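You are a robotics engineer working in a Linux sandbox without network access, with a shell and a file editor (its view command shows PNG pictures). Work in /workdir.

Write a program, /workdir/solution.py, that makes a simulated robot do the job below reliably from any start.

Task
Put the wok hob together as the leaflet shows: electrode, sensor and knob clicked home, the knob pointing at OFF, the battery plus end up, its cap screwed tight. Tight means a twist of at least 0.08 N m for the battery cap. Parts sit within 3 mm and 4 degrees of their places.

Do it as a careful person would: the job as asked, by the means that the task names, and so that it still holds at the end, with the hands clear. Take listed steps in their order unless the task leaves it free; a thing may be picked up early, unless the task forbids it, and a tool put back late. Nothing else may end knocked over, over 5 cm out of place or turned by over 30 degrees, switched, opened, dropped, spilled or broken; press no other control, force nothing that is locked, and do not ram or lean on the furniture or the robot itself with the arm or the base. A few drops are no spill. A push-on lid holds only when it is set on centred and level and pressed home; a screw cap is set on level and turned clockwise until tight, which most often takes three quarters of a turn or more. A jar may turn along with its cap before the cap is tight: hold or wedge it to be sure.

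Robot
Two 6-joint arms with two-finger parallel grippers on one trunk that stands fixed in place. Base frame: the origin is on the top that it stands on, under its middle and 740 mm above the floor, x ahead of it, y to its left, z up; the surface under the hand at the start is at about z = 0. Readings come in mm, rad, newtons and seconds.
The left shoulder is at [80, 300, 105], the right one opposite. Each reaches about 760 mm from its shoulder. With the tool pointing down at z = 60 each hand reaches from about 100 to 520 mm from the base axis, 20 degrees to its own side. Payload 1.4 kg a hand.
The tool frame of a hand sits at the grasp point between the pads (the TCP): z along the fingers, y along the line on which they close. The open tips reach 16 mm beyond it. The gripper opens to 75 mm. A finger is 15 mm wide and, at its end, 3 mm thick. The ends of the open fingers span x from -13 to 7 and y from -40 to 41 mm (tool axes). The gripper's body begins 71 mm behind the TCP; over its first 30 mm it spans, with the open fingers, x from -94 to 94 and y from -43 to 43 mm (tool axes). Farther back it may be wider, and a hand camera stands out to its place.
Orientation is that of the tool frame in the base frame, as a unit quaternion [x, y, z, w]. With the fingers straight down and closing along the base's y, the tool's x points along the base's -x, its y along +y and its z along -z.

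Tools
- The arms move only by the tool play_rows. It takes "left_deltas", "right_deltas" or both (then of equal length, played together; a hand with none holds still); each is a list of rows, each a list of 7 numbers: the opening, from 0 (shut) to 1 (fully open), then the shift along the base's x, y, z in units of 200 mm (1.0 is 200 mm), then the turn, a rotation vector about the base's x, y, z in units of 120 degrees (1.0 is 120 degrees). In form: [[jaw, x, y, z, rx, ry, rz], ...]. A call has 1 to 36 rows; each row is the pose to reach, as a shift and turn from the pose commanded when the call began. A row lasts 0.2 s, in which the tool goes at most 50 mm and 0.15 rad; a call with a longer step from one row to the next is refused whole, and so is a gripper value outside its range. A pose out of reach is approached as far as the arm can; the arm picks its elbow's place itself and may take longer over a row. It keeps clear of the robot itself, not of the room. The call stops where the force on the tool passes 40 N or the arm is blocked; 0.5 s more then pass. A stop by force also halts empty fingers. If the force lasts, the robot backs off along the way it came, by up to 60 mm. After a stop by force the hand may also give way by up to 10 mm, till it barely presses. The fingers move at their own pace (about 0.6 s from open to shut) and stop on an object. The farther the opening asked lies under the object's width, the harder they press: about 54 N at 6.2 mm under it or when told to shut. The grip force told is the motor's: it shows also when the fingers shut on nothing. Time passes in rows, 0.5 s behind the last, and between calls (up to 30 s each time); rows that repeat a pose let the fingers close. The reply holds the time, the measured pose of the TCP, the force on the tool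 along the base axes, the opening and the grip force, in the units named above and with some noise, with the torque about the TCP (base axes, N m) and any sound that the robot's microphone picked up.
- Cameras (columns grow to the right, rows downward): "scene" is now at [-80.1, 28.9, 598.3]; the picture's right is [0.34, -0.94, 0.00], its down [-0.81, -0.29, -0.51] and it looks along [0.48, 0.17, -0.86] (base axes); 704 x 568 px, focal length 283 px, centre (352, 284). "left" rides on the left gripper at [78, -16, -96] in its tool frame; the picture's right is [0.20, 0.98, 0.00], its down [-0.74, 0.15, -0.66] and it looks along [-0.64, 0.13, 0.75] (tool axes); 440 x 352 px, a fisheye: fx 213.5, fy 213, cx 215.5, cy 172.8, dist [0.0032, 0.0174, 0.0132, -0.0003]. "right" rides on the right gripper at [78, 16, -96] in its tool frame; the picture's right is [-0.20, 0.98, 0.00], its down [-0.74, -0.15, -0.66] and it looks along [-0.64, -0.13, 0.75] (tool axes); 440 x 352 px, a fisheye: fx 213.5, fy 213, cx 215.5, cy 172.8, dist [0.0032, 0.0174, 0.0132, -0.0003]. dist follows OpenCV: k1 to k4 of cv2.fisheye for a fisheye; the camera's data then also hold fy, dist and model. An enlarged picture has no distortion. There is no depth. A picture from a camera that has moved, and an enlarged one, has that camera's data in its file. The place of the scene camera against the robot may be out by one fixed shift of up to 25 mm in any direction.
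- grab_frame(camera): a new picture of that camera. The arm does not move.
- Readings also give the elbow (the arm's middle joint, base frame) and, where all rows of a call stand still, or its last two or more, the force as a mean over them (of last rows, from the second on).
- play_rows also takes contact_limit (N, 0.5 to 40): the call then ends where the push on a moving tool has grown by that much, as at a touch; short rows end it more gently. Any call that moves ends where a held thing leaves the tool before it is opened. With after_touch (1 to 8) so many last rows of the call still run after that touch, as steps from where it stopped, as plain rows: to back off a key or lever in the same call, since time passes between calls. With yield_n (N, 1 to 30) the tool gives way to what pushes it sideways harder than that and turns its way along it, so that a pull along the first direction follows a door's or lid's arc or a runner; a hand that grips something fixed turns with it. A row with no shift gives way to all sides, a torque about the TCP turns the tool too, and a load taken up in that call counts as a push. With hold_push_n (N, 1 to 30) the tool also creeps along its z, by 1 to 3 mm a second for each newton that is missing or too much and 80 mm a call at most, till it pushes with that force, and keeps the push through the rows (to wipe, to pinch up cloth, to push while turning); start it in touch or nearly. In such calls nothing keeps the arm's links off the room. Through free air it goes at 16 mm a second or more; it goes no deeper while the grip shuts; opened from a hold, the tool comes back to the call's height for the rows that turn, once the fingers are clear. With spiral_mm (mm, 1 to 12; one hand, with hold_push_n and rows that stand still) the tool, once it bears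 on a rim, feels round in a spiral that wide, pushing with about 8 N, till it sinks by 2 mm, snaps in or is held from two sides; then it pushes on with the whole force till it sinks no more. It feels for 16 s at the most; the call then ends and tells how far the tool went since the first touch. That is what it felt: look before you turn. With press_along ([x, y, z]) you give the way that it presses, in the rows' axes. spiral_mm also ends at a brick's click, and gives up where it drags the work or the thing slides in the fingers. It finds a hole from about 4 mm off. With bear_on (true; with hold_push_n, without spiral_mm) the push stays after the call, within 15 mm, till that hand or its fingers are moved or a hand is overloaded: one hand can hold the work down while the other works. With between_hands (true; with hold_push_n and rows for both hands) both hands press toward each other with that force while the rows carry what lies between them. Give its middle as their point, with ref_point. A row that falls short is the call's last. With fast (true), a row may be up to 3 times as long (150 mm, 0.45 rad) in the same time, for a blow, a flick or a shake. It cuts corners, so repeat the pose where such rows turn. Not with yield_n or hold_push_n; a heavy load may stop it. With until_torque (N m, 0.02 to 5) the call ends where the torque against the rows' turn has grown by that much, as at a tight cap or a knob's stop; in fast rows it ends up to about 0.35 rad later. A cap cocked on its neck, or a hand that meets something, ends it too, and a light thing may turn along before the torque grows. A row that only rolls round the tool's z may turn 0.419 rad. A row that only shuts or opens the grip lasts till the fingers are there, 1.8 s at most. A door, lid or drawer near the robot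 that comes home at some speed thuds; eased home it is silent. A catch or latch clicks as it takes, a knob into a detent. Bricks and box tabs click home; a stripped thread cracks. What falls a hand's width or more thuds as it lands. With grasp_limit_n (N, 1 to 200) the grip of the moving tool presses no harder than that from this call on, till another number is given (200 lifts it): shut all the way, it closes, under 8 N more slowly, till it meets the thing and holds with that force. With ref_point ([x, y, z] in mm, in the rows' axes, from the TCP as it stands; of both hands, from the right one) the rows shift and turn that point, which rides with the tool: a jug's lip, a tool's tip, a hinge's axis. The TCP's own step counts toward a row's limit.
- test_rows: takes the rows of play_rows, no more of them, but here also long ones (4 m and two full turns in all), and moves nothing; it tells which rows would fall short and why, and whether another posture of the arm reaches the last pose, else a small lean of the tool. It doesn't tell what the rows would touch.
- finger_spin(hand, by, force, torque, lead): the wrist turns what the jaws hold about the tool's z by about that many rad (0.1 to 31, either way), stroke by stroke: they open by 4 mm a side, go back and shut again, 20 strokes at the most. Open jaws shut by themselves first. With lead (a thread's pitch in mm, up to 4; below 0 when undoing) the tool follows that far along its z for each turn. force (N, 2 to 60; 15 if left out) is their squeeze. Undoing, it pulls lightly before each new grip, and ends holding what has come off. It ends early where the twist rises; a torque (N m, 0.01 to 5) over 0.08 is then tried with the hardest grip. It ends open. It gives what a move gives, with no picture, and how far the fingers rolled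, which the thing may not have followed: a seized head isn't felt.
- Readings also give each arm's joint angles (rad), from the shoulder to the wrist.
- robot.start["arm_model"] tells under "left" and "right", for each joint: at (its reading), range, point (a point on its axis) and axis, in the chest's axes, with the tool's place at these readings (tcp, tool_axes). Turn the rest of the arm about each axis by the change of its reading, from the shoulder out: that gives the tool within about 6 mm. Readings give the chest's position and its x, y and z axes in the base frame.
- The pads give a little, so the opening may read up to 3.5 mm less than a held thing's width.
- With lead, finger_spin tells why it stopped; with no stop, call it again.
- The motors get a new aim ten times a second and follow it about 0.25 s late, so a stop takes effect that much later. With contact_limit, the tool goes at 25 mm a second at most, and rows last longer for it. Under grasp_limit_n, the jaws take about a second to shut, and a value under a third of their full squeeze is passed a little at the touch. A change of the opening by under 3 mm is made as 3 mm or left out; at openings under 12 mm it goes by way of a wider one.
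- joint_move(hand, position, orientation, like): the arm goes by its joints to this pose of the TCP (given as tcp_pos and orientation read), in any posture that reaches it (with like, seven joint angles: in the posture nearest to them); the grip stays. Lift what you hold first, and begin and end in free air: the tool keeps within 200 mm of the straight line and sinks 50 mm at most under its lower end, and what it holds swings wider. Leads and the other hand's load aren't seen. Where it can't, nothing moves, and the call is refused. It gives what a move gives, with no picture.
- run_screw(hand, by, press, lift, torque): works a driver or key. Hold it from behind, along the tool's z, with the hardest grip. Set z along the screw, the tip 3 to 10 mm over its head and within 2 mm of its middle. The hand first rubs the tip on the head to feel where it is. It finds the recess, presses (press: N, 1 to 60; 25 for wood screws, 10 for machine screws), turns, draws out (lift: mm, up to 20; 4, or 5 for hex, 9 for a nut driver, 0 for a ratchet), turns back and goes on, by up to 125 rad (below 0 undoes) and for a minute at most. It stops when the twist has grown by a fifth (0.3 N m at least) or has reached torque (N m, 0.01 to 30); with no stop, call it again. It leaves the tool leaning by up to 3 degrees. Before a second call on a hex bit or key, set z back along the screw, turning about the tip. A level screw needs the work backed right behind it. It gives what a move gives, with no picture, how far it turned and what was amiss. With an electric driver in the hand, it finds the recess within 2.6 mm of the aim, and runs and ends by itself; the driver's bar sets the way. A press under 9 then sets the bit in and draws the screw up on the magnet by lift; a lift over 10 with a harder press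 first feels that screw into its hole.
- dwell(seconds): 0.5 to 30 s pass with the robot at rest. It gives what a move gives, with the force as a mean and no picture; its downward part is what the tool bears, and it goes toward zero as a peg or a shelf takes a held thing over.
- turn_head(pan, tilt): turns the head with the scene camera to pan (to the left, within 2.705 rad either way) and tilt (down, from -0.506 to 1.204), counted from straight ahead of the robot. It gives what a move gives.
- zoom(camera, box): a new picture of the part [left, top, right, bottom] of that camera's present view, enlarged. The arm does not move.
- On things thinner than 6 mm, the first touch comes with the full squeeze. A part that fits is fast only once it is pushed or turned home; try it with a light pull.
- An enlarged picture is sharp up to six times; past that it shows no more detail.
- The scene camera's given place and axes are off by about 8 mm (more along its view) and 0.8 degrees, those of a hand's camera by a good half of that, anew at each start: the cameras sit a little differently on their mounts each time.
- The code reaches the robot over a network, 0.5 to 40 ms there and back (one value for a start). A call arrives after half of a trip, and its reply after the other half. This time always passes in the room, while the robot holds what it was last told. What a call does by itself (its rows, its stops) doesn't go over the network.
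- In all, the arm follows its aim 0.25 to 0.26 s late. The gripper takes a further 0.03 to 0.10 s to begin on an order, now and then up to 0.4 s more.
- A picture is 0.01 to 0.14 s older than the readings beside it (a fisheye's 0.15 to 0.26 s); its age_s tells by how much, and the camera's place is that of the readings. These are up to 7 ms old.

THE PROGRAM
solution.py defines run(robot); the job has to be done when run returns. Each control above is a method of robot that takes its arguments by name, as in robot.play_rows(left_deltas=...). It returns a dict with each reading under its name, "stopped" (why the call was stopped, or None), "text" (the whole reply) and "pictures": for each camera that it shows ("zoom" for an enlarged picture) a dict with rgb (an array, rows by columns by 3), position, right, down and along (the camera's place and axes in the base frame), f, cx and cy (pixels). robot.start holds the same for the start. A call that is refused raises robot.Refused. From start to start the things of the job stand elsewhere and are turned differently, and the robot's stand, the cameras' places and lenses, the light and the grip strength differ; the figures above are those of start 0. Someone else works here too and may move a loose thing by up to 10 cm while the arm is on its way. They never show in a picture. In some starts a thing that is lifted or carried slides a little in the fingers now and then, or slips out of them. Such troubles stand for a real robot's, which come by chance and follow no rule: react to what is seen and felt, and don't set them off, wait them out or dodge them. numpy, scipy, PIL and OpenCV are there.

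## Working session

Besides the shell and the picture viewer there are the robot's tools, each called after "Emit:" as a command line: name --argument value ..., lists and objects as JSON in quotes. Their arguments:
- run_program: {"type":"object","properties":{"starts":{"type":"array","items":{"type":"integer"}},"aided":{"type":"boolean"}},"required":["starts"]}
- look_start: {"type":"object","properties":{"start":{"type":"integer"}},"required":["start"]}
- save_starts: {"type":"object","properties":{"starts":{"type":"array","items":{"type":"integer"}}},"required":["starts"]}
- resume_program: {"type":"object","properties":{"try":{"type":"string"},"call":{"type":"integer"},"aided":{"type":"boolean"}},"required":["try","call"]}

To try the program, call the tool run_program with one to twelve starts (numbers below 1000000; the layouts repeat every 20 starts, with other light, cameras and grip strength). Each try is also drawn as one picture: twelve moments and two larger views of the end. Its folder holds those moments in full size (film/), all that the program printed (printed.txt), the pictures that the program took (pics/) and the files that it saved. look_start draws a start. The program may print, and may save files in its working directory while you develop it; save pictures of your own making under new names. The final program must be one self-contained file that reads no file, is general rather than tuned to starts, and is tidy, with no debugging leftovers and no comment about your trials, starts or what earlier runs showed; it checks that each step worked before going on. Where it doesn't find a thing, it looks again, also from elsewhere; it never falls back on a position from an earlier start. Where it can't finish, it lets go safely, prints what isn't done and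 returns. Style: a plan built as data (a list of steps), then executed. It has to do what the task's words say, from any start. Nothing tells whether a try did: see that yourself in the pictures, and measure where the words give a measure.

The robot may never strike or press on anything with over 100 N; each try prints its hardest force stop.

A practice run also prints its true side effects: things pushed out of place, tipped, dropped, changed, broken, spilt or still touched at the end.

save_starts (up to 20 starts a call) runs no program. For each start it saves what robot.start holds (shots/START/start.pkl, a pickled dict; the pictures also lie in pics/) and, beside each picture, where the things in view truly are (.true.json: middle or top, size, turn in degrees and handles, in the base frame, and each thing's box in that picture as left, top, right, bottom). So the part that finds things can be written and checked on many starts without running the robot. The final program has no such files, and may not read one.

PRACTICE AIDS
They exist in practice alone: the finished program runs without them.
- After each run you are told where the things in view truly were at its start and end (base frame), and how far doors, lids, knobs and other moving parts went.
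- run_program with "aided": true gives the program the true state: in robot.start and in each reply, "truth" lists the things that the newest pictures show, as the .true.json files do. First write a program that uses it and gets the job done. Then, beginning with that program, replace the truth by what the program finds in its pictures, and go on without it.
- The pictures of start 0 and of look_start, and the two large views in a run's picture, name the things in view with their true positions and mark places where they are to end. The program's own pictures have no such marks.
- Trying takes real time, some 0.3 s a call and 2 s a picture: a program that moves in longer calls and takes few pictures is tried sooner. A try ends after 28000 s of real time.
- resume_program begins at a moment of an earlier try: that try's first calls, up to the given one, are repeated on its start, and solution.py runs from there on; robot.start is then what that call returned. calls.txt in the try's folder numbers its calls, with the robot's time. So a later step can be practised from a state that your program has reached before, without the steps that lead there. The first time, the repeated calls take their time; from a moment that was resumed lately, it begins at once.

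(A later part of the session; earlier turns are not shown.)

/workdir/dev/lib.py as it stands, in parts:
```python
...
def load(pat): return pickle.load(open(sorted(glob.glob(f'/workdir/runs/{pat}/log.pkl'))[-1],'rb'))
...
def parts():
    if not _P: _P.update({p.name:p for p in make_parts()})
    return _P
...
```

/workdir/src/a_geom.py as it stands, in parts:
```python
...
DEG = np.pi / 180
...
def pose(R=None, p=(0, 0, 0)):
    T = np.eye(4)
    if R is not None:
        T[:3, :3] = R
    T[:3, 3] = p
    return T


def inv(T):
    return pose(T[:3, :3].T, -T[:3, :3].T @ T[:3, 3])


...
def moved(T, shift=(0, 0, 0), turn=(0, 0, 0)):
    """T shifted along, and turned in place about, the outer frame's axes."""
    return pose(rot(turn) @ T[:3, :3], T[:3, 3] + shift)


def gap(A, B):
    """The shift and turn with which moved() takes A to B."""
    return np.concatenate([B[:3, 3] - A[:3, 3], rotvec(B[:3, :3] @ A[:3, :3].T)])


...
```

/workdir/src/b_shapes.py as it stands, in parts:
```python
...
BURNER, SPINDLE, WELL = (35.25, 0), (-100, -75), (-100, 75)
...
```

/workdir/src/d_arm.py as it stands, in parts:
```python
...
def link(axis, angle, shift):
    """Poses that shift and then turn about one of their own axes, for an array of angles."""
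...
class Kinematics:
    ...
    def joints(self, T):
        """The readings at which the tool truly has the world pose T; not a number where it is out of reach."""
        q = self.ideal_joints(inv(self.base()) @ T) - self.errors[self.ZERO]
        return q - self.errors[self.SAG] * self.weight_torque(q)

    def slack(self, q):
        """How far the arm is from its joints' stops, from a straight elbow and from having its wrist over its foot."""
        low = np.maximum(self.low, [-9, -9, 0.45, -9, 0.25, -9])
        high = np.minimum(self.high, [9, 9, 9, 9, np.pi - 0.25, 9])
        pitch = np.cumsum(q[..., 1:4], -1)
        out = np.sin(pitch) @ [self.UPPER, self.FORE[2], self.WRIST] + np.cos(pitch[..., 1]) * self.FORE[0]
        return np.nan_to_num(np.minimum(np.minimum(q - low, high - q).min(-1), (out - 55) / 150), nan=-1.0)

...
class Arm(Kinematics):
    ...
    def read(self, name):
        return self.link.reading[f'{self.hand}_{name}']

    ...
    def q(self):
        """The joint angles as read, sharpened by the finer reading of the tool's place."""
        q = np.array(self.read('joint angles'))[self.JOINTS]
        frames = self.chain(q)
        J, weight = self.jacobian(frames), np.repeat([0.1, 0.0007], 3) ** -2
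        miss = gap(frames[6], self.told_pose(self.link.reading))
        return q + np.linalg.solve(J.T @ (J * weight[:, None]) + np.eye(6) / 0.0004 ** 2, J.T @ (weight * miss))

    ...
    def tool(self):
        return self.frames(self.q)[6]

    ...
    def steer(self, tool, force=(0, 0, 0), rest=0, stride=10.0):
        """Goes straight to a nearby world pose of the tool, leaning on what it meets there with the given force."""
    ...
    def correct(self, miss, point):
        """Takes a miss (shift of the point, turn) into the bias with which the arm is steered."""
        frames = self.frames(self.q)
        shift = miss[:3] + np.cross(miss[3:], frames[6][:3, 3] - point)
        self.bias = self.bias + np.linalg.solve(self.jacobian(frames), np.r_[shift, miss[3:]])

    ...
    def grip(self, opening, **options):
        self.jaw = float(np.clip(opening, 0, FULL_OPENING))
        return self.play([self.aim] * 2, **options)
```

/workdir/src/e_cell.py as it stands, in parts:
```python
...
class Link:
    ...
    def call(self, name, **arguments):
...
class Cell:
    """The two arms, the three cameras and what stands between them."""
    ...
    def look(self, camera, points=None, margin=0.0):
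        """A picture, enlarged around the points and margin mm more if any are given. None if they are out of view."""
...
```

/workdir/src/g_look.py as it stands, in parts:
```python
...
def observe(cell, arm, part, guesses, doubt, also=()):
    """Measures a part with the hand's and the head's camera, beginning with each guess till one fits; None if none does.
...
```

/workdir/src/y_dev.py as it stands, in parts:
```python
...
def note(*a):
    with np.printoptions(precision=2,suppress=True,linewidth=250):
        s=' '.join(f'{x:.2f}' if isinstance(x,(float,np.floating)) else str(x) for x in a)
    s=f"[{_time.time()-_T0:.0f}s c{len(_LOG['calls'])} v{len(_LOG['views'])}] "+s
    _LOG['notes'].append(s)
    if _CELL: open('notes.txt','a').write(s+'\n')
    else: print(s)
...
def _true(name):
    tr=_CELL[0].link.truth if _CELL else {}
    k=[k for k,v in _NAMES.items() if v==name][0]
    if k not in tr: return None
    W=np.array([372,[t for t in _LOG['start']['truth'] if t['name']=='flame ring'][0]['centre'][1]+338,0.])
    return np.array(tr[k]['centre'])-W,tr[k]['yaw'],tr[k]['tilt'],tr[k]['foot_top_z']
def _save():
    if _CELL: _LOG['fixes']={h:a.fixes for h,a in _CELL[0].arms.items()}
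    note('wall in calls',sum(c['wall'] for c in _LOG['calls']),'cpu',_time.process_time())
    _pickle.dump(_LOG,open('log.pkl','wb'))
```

```bash
cd /workdir; cat src/h_plan.py src/y_dev.py dev/mk.sh dev/lib.py dev/sh.py dev/sub.py
```

```text
# ---------------------------------------------------------------- choosing arm, hold and stopovers

LIFT = 30.0         # how far over a thing the hand arrives and leaves
STOPOVER_COST = 6.0


@dataclass
class Carry:
    """One arm takes a part with one hold and brings it from the pose source to the pose target."""
    arm: Arm
    hold: np.ndarray
    grip: Grip
    source: np.ndarray
    target: np.ndarray
    final: bool


def raised(tools, by):
    """Tool poses drawn back the way, nearest to upward, in which open fingers leave what lies between them."""
    tools = tools.copy()
    tools[..., :3, 3] += by * unit(Z - tools[..., 2:3, 1] * tools[..., :3, 1])
    return tools


def squared(part, in_hand):
    """The part's pose in the hand once the pads have centred it and turned it square to themselves."""
    hold = inv(in_hand)
    regular = part.spins[:, None] @ np.array([h for h, *_ in part.regular_holds])
    nearest = regular.reshape(-1, 4, 4)[norm((regular - hold)[..., :3, :] * [20, 40, 20, 1], axis=(-1, -2)).argmin()]
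    across = nearest[:3, 1] if abs(nearest[2, 1]) > 0.5 else unit(hold[:3, 1] * [1, 1, 0])
    pad = apply(hold, PAD)
    pad += across * (across @ (apply(nearest, PAD) - pad))
    return inv(pose(rot(swing(hold[:3, 1], across)) @ hold[:3, :3], pad) @ pose(p=-PAD))


class Stop:
    """A pose of a part, with what it costs an arm to take it or leave it there with each of its holds."""

    def __init__(self, cell, part, T, rise=LIFT, effort=0.0, slant=95):
        self.cell, self.part, self.T, self.rise = cell, part, T, rise
        self.arms = list(cell.arms.values())
        self.tools = T @ part.spins @ part.holds[:, None]
        self.table = np.full((2,) + self.tools.shape[:2], np.inf)
        self.checked = np.zeros(self.table.shape, bool)
        for arm, table in zip(self.arms, self.table):
            bulges = [(-94, 45, -66), (-94, -45, -66), (-90, 0, -53), *apply(arm.told_mount, CAMERA_CASE.corners)]
            heights = place(self.tools, bulges + [(5, 0, 15.7), (-6.5, 0, 15.7)])[..., 2]
            fit = (heights[..., :-2].min(-1) > 4) & (heights[..., -2:].min(-1) > 0.5)
            fit &= self.tools[..., 2, 2] < -np.cos(slant * DEG)
            tools = self.tools[fit]
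            q = arm.joints(tools)
            slack = np.minimum(arm.slack(q), arm.slack(arm.joints(raised(tools, rise))) + 0.04)
            lever = norm((tools[:, :3, 3] - arm.frames(q)[3][:, :3, 3])[:, :2], axis=1)
            cost = 0.1 / np.maximum(slack, 0.01) + 0.15 * q[:, 5] ** 2 + (0.2 + effort) * (lever / 100) ** 2
            table[fit] = np.where(slack > 0.06, cost, np.inf)
        self.reachable = np.isfinite(self.table)

    @property
    def costs(self):
        return self.table.min(2)

    def confirm(self, hand, hold, onward):
        """Tells whether the hold's best entry has been checked for collisions; if not, checks the most promising ones."""
        if self.checked[hand, hold, self.table[hand, hold].argmin()]:
            return True
        arm, table = self.arms[hand], self.table[hand]
        grip = self.part.hold_grips[hold]
        alike = np.array([g is grip for g in self.part.hold_grips])[:, None]
        promise = np.where(alike & ~self.checked[hand], table + onward[hand][:, None], np.inf)
        promise[hold, table[hold].argmin()] = 0
        entries = np.unravel_index(np.argsort(promise, None)[:min(40, np.isfinite(promise).sum())], table.shape)
        self.checked[hand][entries] = True
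        ease = self.ease(arm, self.tools[entries], grip, 0)
        table[entries] += np.where(ease.min(0) > 0, 1.5 * (np.maximum(1 - ease, 0) ** 2).sum(0), np.inf)
        return False

    def ease(self, arm, tools, grip, hopeless):
        """The room, at these poses and on the way out, for fingertips, hand and arm: 0 is just enough, 1 is ample."""
        cell, part, opening = self.cell, self.part, grip.width + grip.spare
        points = arm.hand_points(opening, True)
        tips = points[:, 2] > -15
        own, others = [(part.solids, self.T)], cell.things([part]) + cell.feet() + [(KEEP_CLEAR, WORLD)]
        ease = np.ones((3, len(tools)))
        for rise in (0, 6, 14, self.rise):
            left = np.flatnonzero(ease.min(0) > hopeless)
            if not len(left):
                break
            at = raised(tools[left], rise)
            ends = place(at, points[tips])
            rooms = [(np.min([distance(others, ends, 3) - 0.6, distance(own, ends, 3), 2 * ends[..., 2] - 1], (0, 2))) / 2]
            if rise in (0, self.rise):
                hand, body = cell.room(arm, arm.joints(at), points[~tips], own + others, 12, opening, PARKED)
                rooms += [(hand - 4) / 8, (body - 5) / 15]
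            ease[:len(rooms), left] = np.minimum(ease[:len(rooms), left], np.nan_to_num(rooms, nan=-9))
        return ease

    def squeeze_in(self):
        """For a part in a tight spot: the roomiest of holds that are a little askew, with the fingers barely open."""
        random, found = np.random.default_rng(0), []
        limits = np.r_[3.5, 2.5, 1, np.array([8, 6, 12]) * DEG]
        for (hand, arm), grip in itertools.product(enumerate(self.arms), self.part.grips):
            tools = self.tools[self.reachable[hand] & np.array([g is grip for g in self.part.hold_grips])[:, None]]
            if not len(tools):
                continue
            grip = replace(grip, spare=6)
            tools, askew = random.choice(tools, 300), np.zeros((300, 6))
            for stride in (0.5, 0.5, 0.3, 0.2, 0.1):
                askew = np.clip(askew + stride * random.normal(size=askew.shape), -1, 1)
                tried = tools @ pose(p=PAD) @ np.array([nudge(v * limits) for v in askew]) @ pose(p=-PAD)
                merit = self.ease(arm, tried, grip, -2).min(0) - 0.1 * (askew ** 2).sum(1)
                merit[np.minimum(*(arm.slack(arm.joints(raised(tried, by))) for by in (0, self.rise))) < 0.03] = -9
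                best = np.tile(np.argsort(-merit)[:15], 8)
                top, tool, tools, askew = merit[best[0]], tried[best[0]], tools[best], askew[best]
            note('squeeze', arm.hand, grip.width, top, askew[0])  # dev
            if top > -0.6:
                found.append((hand, (inv(self.T) @ tool, grip, 4 + grip.cost - 6 * top)))
        return found


def free_spots(cell, part):
    """Places to put a part down for a while, with room all round: on the table, the board and the hob's case."""
    spots = [(x, y, 0) for x in (-200, -235) for y in range(-400, 401, 25)]
    spots += [(x, y, 12) for x in range(-125, 51, 25) for y in range(-350, 351, 25)] + [(-105, 0, 72)]
    spots = np.array(spots, float)
    ring = np.array([T[:3, 0] for T in turns(12)]) * (part.reach + 8)
    things = cell.things([part]) + [(KEEP_CLEAR, WORLD)] + cell.feet()
    under = spots[:, None] + ring - Z
    borne = (np.minimum(distance(things[:1], under, 5), under[..., 2]) < 0).all(1)
    room = np.zeros(len(spots))
    free = borne
    for extra in range(-int(part.reach), 50, 6):
        around = spots[:, None] + np.array([T[:3, 0] for T in turns(36)]) * (part.reach + extra)
        free = free & (np.minimum(distance(things, around + 7 * Z, 6), distance(things, around + 18 * Z, 6)) > 4).all(1)
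        room[free] = extra
    kept = []
    for i in np.argsort(np.abs(spots[:, 1] - cell.middle_line) / 100 - room):
        if room[i] > 8 and all(norm(spots[i] - other) > 110 for other in kept):
            kept.append(spots[i])
    return kept


def cheapest_carry(part, stops):
    """The first carry of the cheapest way from stops[0] to stops[1], by way of any of the others, and its cost."""
    tolls = [np.inf, np.inf] + [STOPOVER_COST + sum(norm(stop.T[:3, 3] - end.T[:3, 3]) for end in stops[:2]) / 300
                                for stop in stops[2:]]
    while True:
        costs = np.array([stop.costs for stop in stops])
        # onward[k]: the cost of finishing from each hold with at most k stopovers; hence[k]: the same from each stop.
        onward, hence = [costs[1] + part.hold_costs], []
        for _ in range(3 if len(stops) > 2 else 0):
            hence.append((costs + onward[-1]).min((1, 2)) + tolls)
            onward.append(np.minimum(onward[0], (costs + hence[-1][:, None, None]).min(0) + part.hold_costs))
        total = (costs[0] + onward[-1]).min()
        if not np.isfinite(total):
            return None, total
        here, legs, sure = 0, [], True
        for k in reversed(range(len(onward))):
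            hand, hold = np.unravel_index((costs[here] + onward[k]).argmin(), onward[k].shape)
            there = 1 if onward[0][hand, hold] <= onward[k][hand, hold] else (costs[:, hand, hold] + hence[k - 1]).argmin()
            sure &= stops[here].confirm(hand, hold, onward[k]) & stops[there].confirm(hand, hold, costs[here] + part.hold_costs)
            legs.append((hand, hold, there))
            here = there
            if there == 1:
                break
        if sure:
            hand, hold, there = legs[0]
            source, target = (s.T @ part.spins[s.table[hand, hold].argmin()] for s in (stops[0], stops[there]))
            note(part.name, 'cost', total, [('LR'[a], round(np.arctan2(-part.holds[h][2, 0], -part.holds[h][2, 2]) / DEG), part.hold_grips[h].width, round(float(part.hold_costs[h]), 1), stops[t].T[:3, 3].round().tolist() if t > 1 else '') for a, h, t in legs])  # dev
            return Carry(stops[0].arms[hand], part.holds[hold], part.hold_grips[hold], source, target, there == 1), total


def stopovers(cell, part):
    stops = []
    for spot, tilt in itertools.product(free_spots(cell, part), part.rests):
        if tilt == part.rests[0] or part.T[2, 2] < np.cos((tilt - 40) * DEG):
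            yaws = range(0, 360, 45) if tilt == 90 else range(0, 360 // part.symmetry, 30)
            stops += [Stop(cell, part, part.resting(spot, tilt * DEG, yaw * DEG)) for yaw in yaws]
    return stops


def plan_carry(cell, part, *seat):
    """The next carry that brings a part toward its seat, which is given as for a Stop."""
    part.set_holds()
    source = Stop(cell, part, part.T)
    stops = [source, Stop(cell, part, *seat)]
    carry, cost = cheapest_carry(part, stops)
    if cost > STOPOVER_COST + 6:
        carry, cost = cheapest_carry(part, stops + stopovers(cell, part))
    if carry is None:
        tight, regular = source.squeeze_in(), len(part.holds)
        part.set_holds([hold for _, hold in tight])
        stops = [Stop(cell, part, part.T), Stop(cell, part, *seat)]
        stops[0].table[:], stops[0].checked[:], stops[1].table[:, regular:] = np.inf, True, np.inf
        for number, (hand, _) in enumerate(tight, regular):
            stops[0].table[hand, number, 0] = 0
        carry, cost = cheapest_carry(part, stops + stopovers(cell, part))
    if carry is None:
        raise Trouble(f'no hold brings the {part.name} to its seat')
    return carry


import time as _time, pickle as _pickle
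_T0=_time.time(); _LOG=dict(calls=[],views=[],notes=[]); _CELL=[]
def note(*a):
    with np.printoptions(precision=2,suppress=True,linewidth=250):
        s=' '.join(f'{x:.2f}' if isinstance(x,(float,np.floating)) else str(x) for x in a)
    s=f"[{_time.time()-_T0:.0f}s c{len(_LOG['calls'])} v{len(_LOG['views'])}] "+s
    _LOG['notes'].append(s)
    if _CELL: open('notes.txt','a').write(s+'\n')
    else: print(s)
def _hook():
    call,look,init=Link.call,Cell.look,Cell.__init__
    def call2(self,name,**kw):
        t=_time.time(); r=call(self,name,**kw)
        _LOG['calls'].append(dict(name=name,kw=kw,wall=_time.time()-t,r={k:v for k,v in r.items() if k!='pictures'}))
        if r.get('pictures'): self.lastpic=list(r['pictures'].values())[-1]
        if r.get('truth'): self.truth={**getattr(self,'truth',{}),**{t['name']:t for t in r['truth']}}
        extra=[l for l in r['text'].split('\n') if not l.startswith(('time','left_','right_','left joints','right joints','chest','head')) and 'times; it has' not in l and l!='taken' and l.strip()]
        if extra or r.get('stopped'): note('   >',name,r.get('stopped'),extra)
        return r
    def look2(self,camera,*a,**kw):
        v=look(self,camera,*a,**kw)
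        if v is not None:
            p=dict(self.link.lastpic); p['rgb']=cv2.imencode('.png',np.asarray(p['rgb']))[1]
            v.id=len(_LOG['views'])
            _LOG['views'].append(dict(pic=p,cam=camera,T=v.T.copy(),call=len(_LOG['calls']),tag=getattr(self,'tag',''),parts={k:None if x.T is None else x.T.copy() for k,x in self.parts.items()},
              arms={h:dict(q=x.q,tool=x.tool,opening=x.opening,errors=x.errors.copy(),stand=x.stand,mount=x.mount(),load=x.load and (x.load.name,x.load.in_hand.copy())) for h,x in self.arms.items()}))
        return v
    def init2(self,robot):
        init(self,robot)
        if type(robot).__name__=='Robot': _CELL.append(self)
        _LOG['start']=robot.start; self.link.truth={t['name']:t for t in robot.start.get('truth') or []}
    Link.call,Cell.look,Cell.__init__=call2,look2,init2
_hook()
_NAMES={'spark electrode':'electrode','flame sensor':'sensor','burner head':'burner head','flame ring':'flame ring','ring cover':'ring cover','inner flame crown':'crown','inner flame cover':'crown cover','knob collar':'collar','hob battery':'battery','hob knob':'knob','battery cap':'battery cap','wok stand':'wok stand'}
def _true(name):
    tr=_CELL[0].link.truth if _CELL else {}
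    k=[k for k,v in _NAMES.items() if v==name][0]
    if k not in tr: return None
    W=np.array([372,[t for t in _LOG['start']['truth'] if t['name']=='flame ring'][0]['centre'][1]+338,0.])
    return np.array(tr[k]['centre'])-W,tr[k]['yaw'],tr[k]['tilt'],tr[k]['foot_top_z']
def _save():
    if _CELL: _LOG['fixes']={h:a.fixes for h,a in _CELL[0].arms.items()}
    note('wall in calls',sum(c['wall'] for c in _LOG['calls']),'cpu',_time.process_time())
    _pickle.dump(_LOG,open('log.pkl','wb'))
#!/bin/bash
cat /workdir/src/[a-y]_*.py $1 > /workdir/solution.py
import glob,os,pickle,time
for _f in sorted(glob.glob('/workdir/src/[a-y]_*.py')): exec(compile(open(_f).read(),_f,'exec'))
from mont import mont
np.set_printoptions(precision=2,suppress=True,linewidth=200)
def load(pat): return pickle.load(open(sorted(glob.glob(f'/workdir/runs/{pat}/log.pkl'))[-1],'rb'))
def overlay(view,things,up=1,crop=None,blockers=(),col=(0,255,0)):
    im=cv2.resize(view.rgb.astype(np.uint8),None,fx=up,fy=up,interpolation=cv2.INTER_CUBIC)
    C=inv(view.T); al=[(s,C@T) for s,T in list(things)+list(blockers)]
    for s,T in things:
        t=Trace(view,s,C@T,al,spacing=4)
        if not len(t.at): continue
        ok=t.support(C@T)
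        for (u,v),o in zip((t.at+.5)*up-.5,ok):
            u,v=int(round(u)),int(round(v)); im[v:v+1+(up>1),u:u+1+(up>1)]=col if o else (255,0,255)
    if crop is not None: im=im[int(crop[1]*up):int(crop[3]*up),int(crop[0]*up):int(crop[2]*up)]
    return im
def getview(L,i):
    d=L['views'][i]; p=dict(d['pic']); p['rgb']=cv2.imdecode(p['rgb'],1); v=View(p,d['cam']); v.T=d['T'].copy(); v.d=d; v.id=i; return v
def img(L,i): return cv2.imdecode(L['views'][i]['pic']['rgb'],1)
def upright(v,im=None):
    im=v.rgb.astype(np.uint8) if im is None else im
    c=v.T[:3,3]+150*v.rays(v.size/2); d=v.pixels(c+Z)-v.pixels(c); a=np.degrees(np.arctan2(d[0],-d[1])); h,w=im.shape[:2]
    return cv2.warpAffine(im,cv2.getRotationMatrix2D((w/2,h/2),a,1),(w,h))
def ortho(v,o,ex,ey,xr,yr,s=5,step=10):
    xs=np.arange(xr[0],xr[1],1/s); ys=np.arange(yr[1],yr[0],-1/s)
    P=o+xs[None,:,None]*ex+ys[:,None,None]*ey
    im=sample(v.rgb,v.pixels(P)); im=(255*(im/255)**.7).astype(np.uint8); g=im.copy()
    for x in range(int(np.ceil(xr[0]/step))*step,xr[1],step): cv2.line(g,(int((x-xr[0])*s),0),(int((x-xr[0])*s),9999),(0,255,255),1)
    for y in range(int(np.ceil(yr[0]/step))*step,yr[1],step): cv2.line(g,(0,int((yr[1]-y)*s)),(9999,int((yr[1]-y)*s)),(0,255,255),1)
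    im=cv2.addWeighted(im,.75,g,.25,0)
    for x in range(int(np.ceil(xr[0]/step))*step,xr[1],step): cv2.putText(im,str(x),(int((x-xr[0])*s)+1,10),0,.33,(255,255,0))
    for y in range(int(np.ceil(yr[0]/step))*step,yr[1],step): cv2.putText(im,str(y),(0,int((yr[1]-y)*s)-1),0,.33,(255,255,0))
    return im
_P={}
def parts():
    if not _P: _P.update({p.name:p for p in make_parts()})
    return _P
def show(L,ids,size=400,cols=4,gamma=.7,over=True,up=True):
    ims=[]
    for i in ids:
        v=getview(L,i); th=[]
        if 'fit' in v.d and over: v.T=v.d['fitT']; th=[(parts()[v.d['fit'][0]].solids,v.d['fit'][1]),(HOB,WORLD)]
        im=overlay(v,th); im=(255*(im/255)**gamma).astype(np.uint8)
        if v.camera!='scene' and up and v.bend is None: im=upright(v,im)
        if v.camera=='scene': im=im[:,68:636]
        im=cv2.resize(im,(size,size*im.shape[0]//im.shape[1]),interpolation=cv2.INTER_AREA); cv2.putText(im,str(i),(2,14),0,.5,(255,255,0)); ims.append(im)
    mont(ims,cols=cols)
from lib import *
import sys
show(load(sys.argv[1]),eval(sys.argv[2]),*map(eval,sys.argv[3:]))
def sub(f,a,b,n=1):
    f='/workdir/src/'+f if '/' not in f else f
    s=open(f).read(); assert a in s,(f,a); open(f,'w').write(s.replace(a,b,n))
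def between(f,a,b,new):
    f='/workdir/src/'+f if '/' not in f else f
    s=open(f).read(); i=s.index(a); j=s.index(b,i+1) if b else len(s); open(f,'w').write(s[:i]+new+s[j:])
```

```bash
cd /workdir; cat >> src/y_dev.py <<'EOF'
def _state(c,**more):
    return dict(arms={n:{k:_pickle.loads(_pickle.dumps(v)) for k,v in vars(a).items() if k in('errors','spread','stand','trim','bias','aim','jaw','told_mount')} for n,a in c.arms.items()},parts={n:(p.T,p.in_hand,p.seated) for n,p in c.parts.items()},scene=c.lenses['scene'].T,wood=c.wood,**more)
def _resume(robot,run,key='state',n=None):
    L=_pickle.load(open(f'/workdir/runs/{run}/log.pkl','rb')); S=L[key] if n is None else L[key][n]
    now=robot.start; robot.start=L['start']; c=Cell(robot)
    c.link.call('dwell',seconds=.5)
    for h,d in S['arms'].items(): vars(c.arms[h]).update(d)
    for k,(T,ih,se) in S['parts'].items(): p=c.parts[k]; p.T,p.in_hand,p.seated=T,ih,se
    c.lenses['scene'].T=S['scene']; c.wood=S['wood']
    return c,S
EOF
tail -5 runs/012_start10/calls.txt | cut -c1-200; head -3 runs/012_start10/calls.txt | cut -c1-200
cat > dev/e11.py <<'EOF'
def run(robot):
    c,S=_resume(robot,'012_start10')
    try:
        a=c.arms[S['hand']]; p=c.parts['battery cap']; a.load=p
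        t=pose(p=(*WELL,72))
        def see():
            T=observe(c,a,p,[p.T],(1.5,1.5,2,3,3,3)); p.T=T if T is not None else p.T; note('cap',gap(t,p.T)[:3],np.arccos(p.T[2,2])/DEG,_true(p.name),'tool',a.tool[:3,3],a.q,a.opening)
        see()
        r=c.link.call('finger_spin',hand=a.hand,by=3.0,force=15,torque=.15,lead=2); note(r['text']); see()
        r=c.link.call('finger_spin',hand=a.hand,by=12.0,force=15,torque=.15,lead=2); note(r['text']); see()
        r=c.link.call('finger_spin',hand=a.hand,by=12.0,force=15,torque=.15,lead=2); note(r['text']); see()
    finally: _save()
EOF
cd dev; ./mk.sh e11.py
```

```text
296 293.1 s zoom
297 293.2 s zoom
298 294.5 s play_rows
299 294.6 s zoom
300 294.6 s zoom
1 4.2 s play_rows
2 7.8 s play_rows
3 8.9 s turn_head
```

Emit:
resume_program --try "012_start10" --call 300 --aided true

```text
start 10: the program ran to its end; ended at 478 s after 12 calls; force stops 0; side effects: hob case is still touched; picture: runs/013_start10/film.png
truly, at the start (base frame, mm): burner head middle [464.0, -175.0, 32.0], turned -90.0 degrees; flame ring middle [464.0, -308.0, 19.0], turned -90.0 degrees; ring cover middle [321.0, -286.0, 19.0], turned -6.0 degrees; inner flame crown middle [204.0, -127.0, 12.0], turned -180.0 degrees; inner flame cover middle [167.0, -335.0, 8.0], turned -3.0 degrees; wok stand middle [420.0, 285.0, 49.0], turned -90.0 degrees; knob collar middle [280.0, 316.0, 17.0], turned -17.0 degrees; hob battery middle [247.0, -335.0, 37.0], turned -90.0 degrees; spark electrode middle [278.0, -159.0, 18.0], turned -116.0 degrees; flame sensor middle [183.0, -234.0, 7.0], turned -166.0 degrees; hob knob middle [204.0, 187.0, 20.0], turned -88.0 degrees; battery cap middle [252.0, 458.0, 13.0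], turned -50.0 degrees; orange t-shirt middle [368.0, -478.0, 36.0], its own corners (two of the hem, then the upper outer ends) [[372.0, -557.0, 5.0], [364.0, -485.0, 5.0], [466.0, -429.0, 5.0], [291.0, -533.0, 5.0]], the middle of its top edge [391.0, -394.0, 9.0], 21% lying open; washing basket middle [377.0, -481.0, 40.0], turned 0.0 degrees; gas rail leaflet middle [641.0, 265.0, 133.0], turned -90.0 degrees; wok hob case middle [372.0, 30.0, 53.0], turned -90.0 degrees
truly, at the end (base frame, mm): burner head middle [464.0, -175.0, 32.0], turned -90.0 degrees; flame ring middle [464.0, -308.0, 19.0], turned -90.0 degrees; ring cover middle [321.0, -286.0, 19.0], turned -6.0 degrees; inner flame crown middle [204.0, -127.0, 12.0], turned -180.0 degrees; inner flame cover middle [167.0, -335.0, 8.0], turned -3.0 degrees; wok stand middle [420.0, 285.0, 49.0], turned -90.0 degrees; knob collar middle [272.0, -45.0, 77.0], turned -97.0 degrees; spark electrode middle [278.0, -159.0, 18.0], turned -116.0 degrees; flame sensor middle [183.0, -234.0, 7.0], turned -166.0 degrees; hob knob middle [272.0, -45.0, 95.0], turned -90.0 degrees; battery cap middle [272.0, 105.0, 89.0], turned -74.0 degrees; wok hob case middle [372.0, 30.0, 53.0], turned -90.0 degrees; wok hob work board middle [372.0, 30.0, 13.0], turned -90.0 degrees; orange t-shirt middle [368.0, -478.0, 36.0], its own corners (two of the hem, then the upper outer ends) [[372.0, -557.0, 5.0], [364.0, -485.0, 5.0], [466.0, -429.0, 5.0], [291.0, -533.0, 5.0]], the middle of its top edge [391.0, -394.0, 9.0], 21% lying open; washing basket middle [377.0, -481.0, 40.0], turned 0.0 degrees; gas rail leaflet middle [641.0, 265.0, 133.0], turned -90.0 degrees
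```

```bash
cd /workdir; cat runs/013_start10/notes.txt | grep -v "^right_\|^chest\|^head\|elbow" | cut -c1-260; cat runs/013_start10/calls.txt | tail -13
```

```text
[336s c3 v2] measure battery cap [0, 1] 0.76 [0.85 0.7 ] [97, 47] x [ 0.02  0.03 -0.02] [-0.1   0.12 -0.  ] cam [-0.02  0.04 -0.08] hob [0.   0.93]
[336s c3 v2] cap [-0.03  0.64  4.62] 0.33 (array([-100.,   75.,   89.]), -16.0, 0, [76.0, 101.0]) tool [-100.77   75.96  100.77] [0.7  0.25 1.65 1.27 1.54 0.15] 28.70
[408s c4 v2]    > finger_spin None ['fingers rolled: 1.955', 'strokes: 4']
[408s c4 v2] time: 356.7
left_tcp_pos: [270.0, 106.6, 92.8]
left_orientation: [0.994, 0.11, -0.016, -0.001]
left_force: [0.8, -0.2, -0.9]
left_mean force: [0.43, -0.16, 0.08]
left_ft_torque: [-0.01, 0.01, 0.01]
left_opening: 74.6
left_grasp_force: 0.0
left_joint angles: [0.866, -0.009, 0.0, 1.958, 1.211, 1.545, -2.056]
fingers rolled: 1.955
strokes: 4
[410s c6 v4] measure battery cap [2, 3] 0.75 [0.79 0.  ] [145, 0] x [0.49 0.62 0.15] [-0.96  3.23 -0.02] cam [ 0.79 -0.97  0.03] hob [0.79 0.92]
[410s c6 v4] cap [-0.24  1.05  4.79] 3.48 (array([-100.,   75.,   88.]), -127.0, 0, [76.0, 101.0]) tool [-102.01   77.12   93.47] [ 0.87 -0.01  1.96  1.21  1.55 -2.06] 74.60
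[488s c7 v4]    > finger_spin None ['fingers rolled: 0.052', 'strokes: 3']
[488s c7 v4] time: 423.9
left_tcp_pos: [265.6, 106.3, 88.3]
left_orientation: [0.995, 0.096, -0.005, -0.007]
left_force: [-0.7, 0.9, 0.5]
left_mean force: [0.25, 0.59, 1.01]
left_ft_torque: [0.07, -0.01, 0.04]
left_opening: 74.8
left_grasp_force: 0.1
left_joint angles: [0.895, -0.019, 0.0, 1.99, 1.189, 1.571, -2.054]
fingers rolled: 0.052
strokes: 3
[490s c9 v6] measure battery cap [4, 5] 0.74 [0.79 0.  ] [141, 0] x [0.44 0.18 0.57] [ 0.51 -0.48 -0.02] cam [ 0.04 -0.15  0.21] hob [0.82 0.91]
[490s c9 v6] cap [0.3  1.34 5.35] 2.86 (array([-100.,   75.,   88.]), -125.0, 0, [76.0, 101.0]) tool [-106.37   76.57   88.76] [ 0.89 -0.02  1.99  1.19  1.57 -2.05] 74.80
[556s c10 v6]    > finger_spin the grip shut on nothing ['fingers rolled: 0.0', 'strokes: 0', 'stopped: the grip shut on nothing']
[556s c10 v6] time: 477.4
left_tcp_pos: [252.0, 101.0, 87.7]
left_orientation: [0.997, 0.078, -0.008, -0.001]
left_force: [-0.2, -0.8, 2.8]
left_mean force: [-0.18, -0.36, 2.6]
left_ft_torque: [-0.01, 0.04, 0.04]
left_opening: 0.0
left_grasp_force: 36.7
left_joint angles: [0.939, -0.047, 0.0, 2.018, 1.182, 1.559, -2.046]
fingers rolled: 0.0
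strokes: 0
stopped: the grip shut on nothing
[558s c12 v8] measure battery cap [6, 7] 0.80 [0.85 0.  ] [138, 0] x [-0.15  0.4   0.39] [-2.01  0.29  0.09] cam [-0.18  0.57  0.21] hob [0.67 0.86]
[558s c12 v8] cap [0.09 1.31 5.76] 4.13 (array([-100.,   75.,   89.]), -74.0, 0, [76.0, 101.0]) tool [-120.79   71.15   88.28] [ 0.94 -0.05  2.02  1.18  1.56 -2.05] 0.00
[558s c12 v8] wall in calls 227.97 cpu 2.21
300 294.6 s zoom
301 296.3 s dwell
302 296.3 s zoom
303 296.4 s zoom
304 356.7 s finger_spin
305 356.8 s zoom
306 356.8 s zoom
307 423.9 s finger_spin
308 423.9 s zoom
309 424.0 s zoom
310 477.4 s finger_spin
311 477.5 s zoom
312 477.5 s zoom
```

View /workdir/runs/013_start10/film.png

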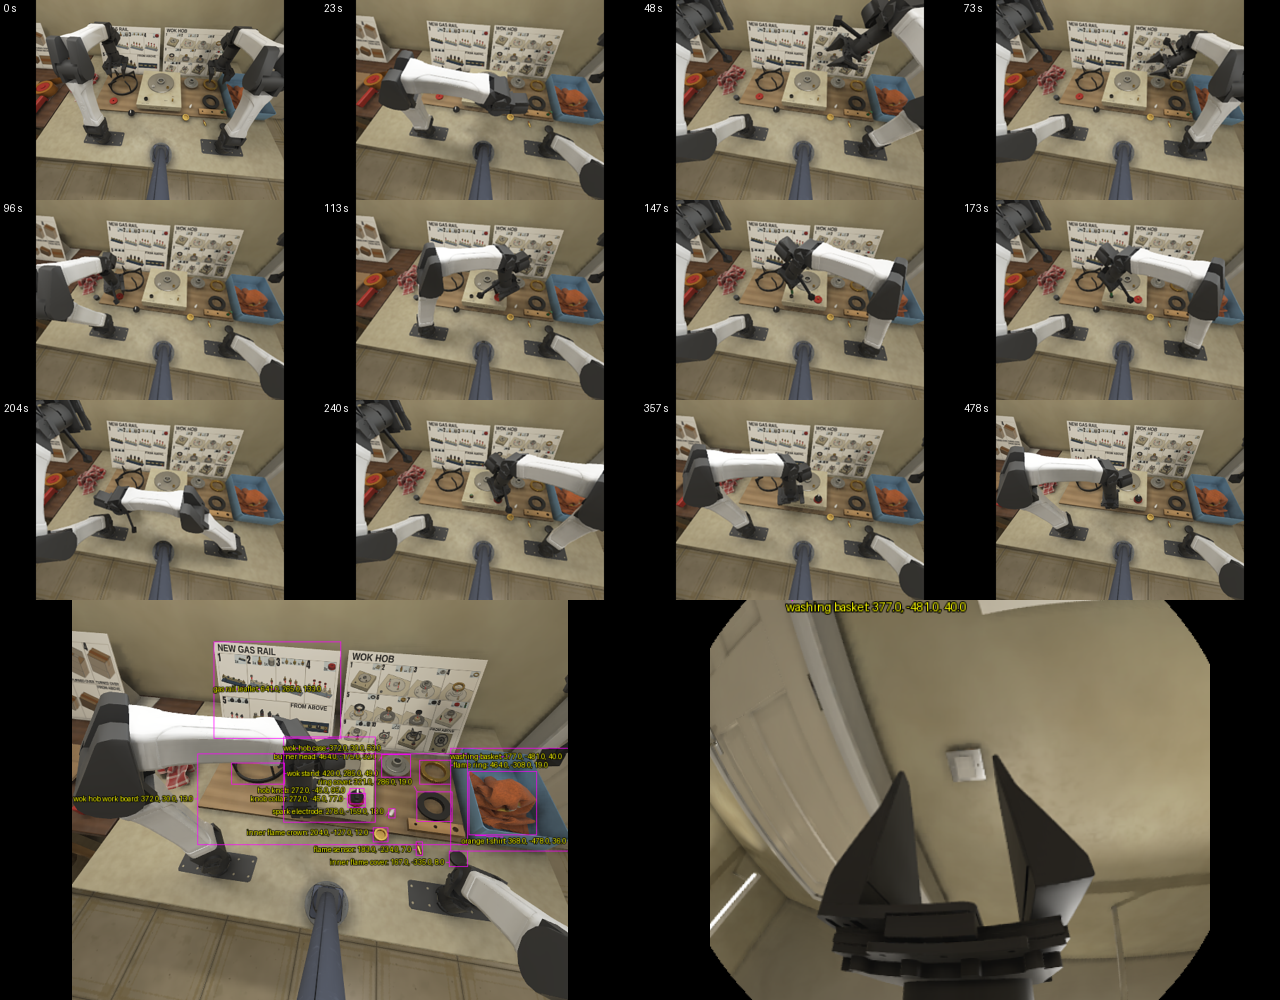

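```bash
cd /workdir; cat > dev/e11.py <<'EOF'
def run(robot):
    c,S=_resume(robot,'012_start10')
    try:
        a=c.arms[S['hand']]; p=c.parts['battery cap']; a.load=p
        t=pose(p=(*WELL,72)); note('range',a.low,a.high)
        def see():
            c.look('scene',p.centre,30); note('cap',_true(p.name),'felt',gap(t,a.tool@p.in_hand)[:3],a.q,a.opening)
        def stroke(n,step):
            goal=a.tool@p.in_hand
            for i in range(n):
                goal=moved(goal,Z*((a.tool@p.in_hand)[2,3]-goal[2,3])*(step<0),Z*step*DEG)
                if a.slack(a.joints(goal@inv(p.in_hand)))<.05: break
                a.steer(goal@inv(p.in_hand),-4*Z*(step<0),rest=2,stride=25)
                m=gap(a.tool@p.in_hand,goal); a.correct(m*[.5,.5,.5*(step>0),.25,.25,0],goal[:3,3])
                note(' s',i,m[:3],m[3:]/DEG,'z',(a.tool@p.in_hand)[2,3],a.read('ft_torque'),a.read('force'),a.q[5]/DEG)
                if step<0 and (i%3==2 or abs(a.read('ft_torque')[2])>.15): see()
                if step<0 and abs(a.read('ft_torque')[2])>.5: return True
        see()
        for k in range(3):
            if stroke(30,-8): break
            a.steer(a.tool); a.grip(40); stroke(7,30); a.grip(0); see()
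        see()
    finally: _save()
EOF
cd dev; ./mk.sh e11.py
```

```text
(no output)
```

Emit:
resume_program --try "012_start10" --call 300 --aided true

```text
start 10: the program ran to its end; ended at 441 s after 127 calls; force stops 0; side effects: none; picture: runs/014_start10/film.png
truly, at the start (base frame, mm): burner head middle [464.0, -175.0, 32.0], turned -90.0 degrees; flame ring middle [464.0, -308.0, 19.0], turned -90.0 degrees; ring cover middle [321.0, -286.0, 19.0], turned -6.0 degrees; inner flame crown middle [204.0, -127.0, 12.0], turned -180.0 degrees; inner flame cover middle [167.0, -335.0, 8.0], turned -3.0 degrees; wok stand middle [420.0, 285.0, 49.0], turned -90.0 degrees; knob collar middle [280.0, 316.0, 17.0], turned -17.0 degrees; hob battery middle [247.0, -335.0, 37.0], turned -90.0 degrees; spark electrode middle [278.0, -159.0, 18.0], turned -116.0 degrees; flame sensor middle [183.0, -234.0, 7.0], turned -166.0 degrees; hob knob middle [204.0, 187.0, 20.0], turned -88.0 degrees; battery cap middle [252.0, 458.0, 13.0], turned -50.0 degrees; orange t-shirt middle [368.0, -478.0, 36.0], its own corners (two of the hem, then the upper outer ends) [[372.0, -557.0, 5.0], [364.0, -485.0, 5.0], [466.0, -429.0, 5.0], [291.0, -533.0, 5.0]], the middle of its top edge [391.0, -394.0, 9.0], 21% lying open; washing basket middle [377.0, -481.0, 40.0], turned 0.0 degrees; gas rail leaflet middle [641.0, 265.0, 133.0], turned -90.0 degrees; wok hob case middle [372.0, 30.0, 53.0], turned -90.0 degrees
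truly, at the end (base frame, mm): burner head middle [464.0, -175.0, 32.0], turned -90.0 degrees; flame ring middle [464.0, -308.0, 19.0], turned -90.0 degrees; ring cover middle [321.0, -286.0, 19.0], turned -6.0 degrees; inner flame crown middle [204.0, -127.0, 12.0], turned -180.0 degrees; inner flame cover middle [167.0, -335.0, 8.0], turned -3.0 degrees; wok stand middle [420.0, 285.0, 49.0], turned -90.0 degrees; knob collar middle [238.0, -3.0, 77.0], turned -107.0 degrees; spark electrode middle [278.0, -159.0, 18.0], turned -116.0 degrees; flame sensor middle [183.0, -234.0, 7.0], turned -166.0 degrees; hob knob middle [238.0, -3.0, 95.0], turned -100.0 degrees; battery cap middle [263.0, 145.0, 87.0], turned -46.0 degrees; wok hob case middle [349.0, 54.0, 53.0], turned -99.0 degrees; wok hob work board middle [372.0, 30.0, 13.0], turned -90.0 degrees; orange t-shirt middle [368.0, -478.0, 36.0], its own corners (two of the hem, then the upper outer ends) [[372.0, -557.0, 5.0], [364.0, -485.0, 5.0], [466.0, -429.0, 5.0], [291.0, -533.0, 5.0]], the middle of its top edge [391.0, -394.0, 9.0], 21% lying open; washing basket middle [377.0, -481.0, 40.0], turned 0.0 degrees; gas rail leaflet middle [641.0, 265.0, 133.0], turned -90.0 degrees
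```

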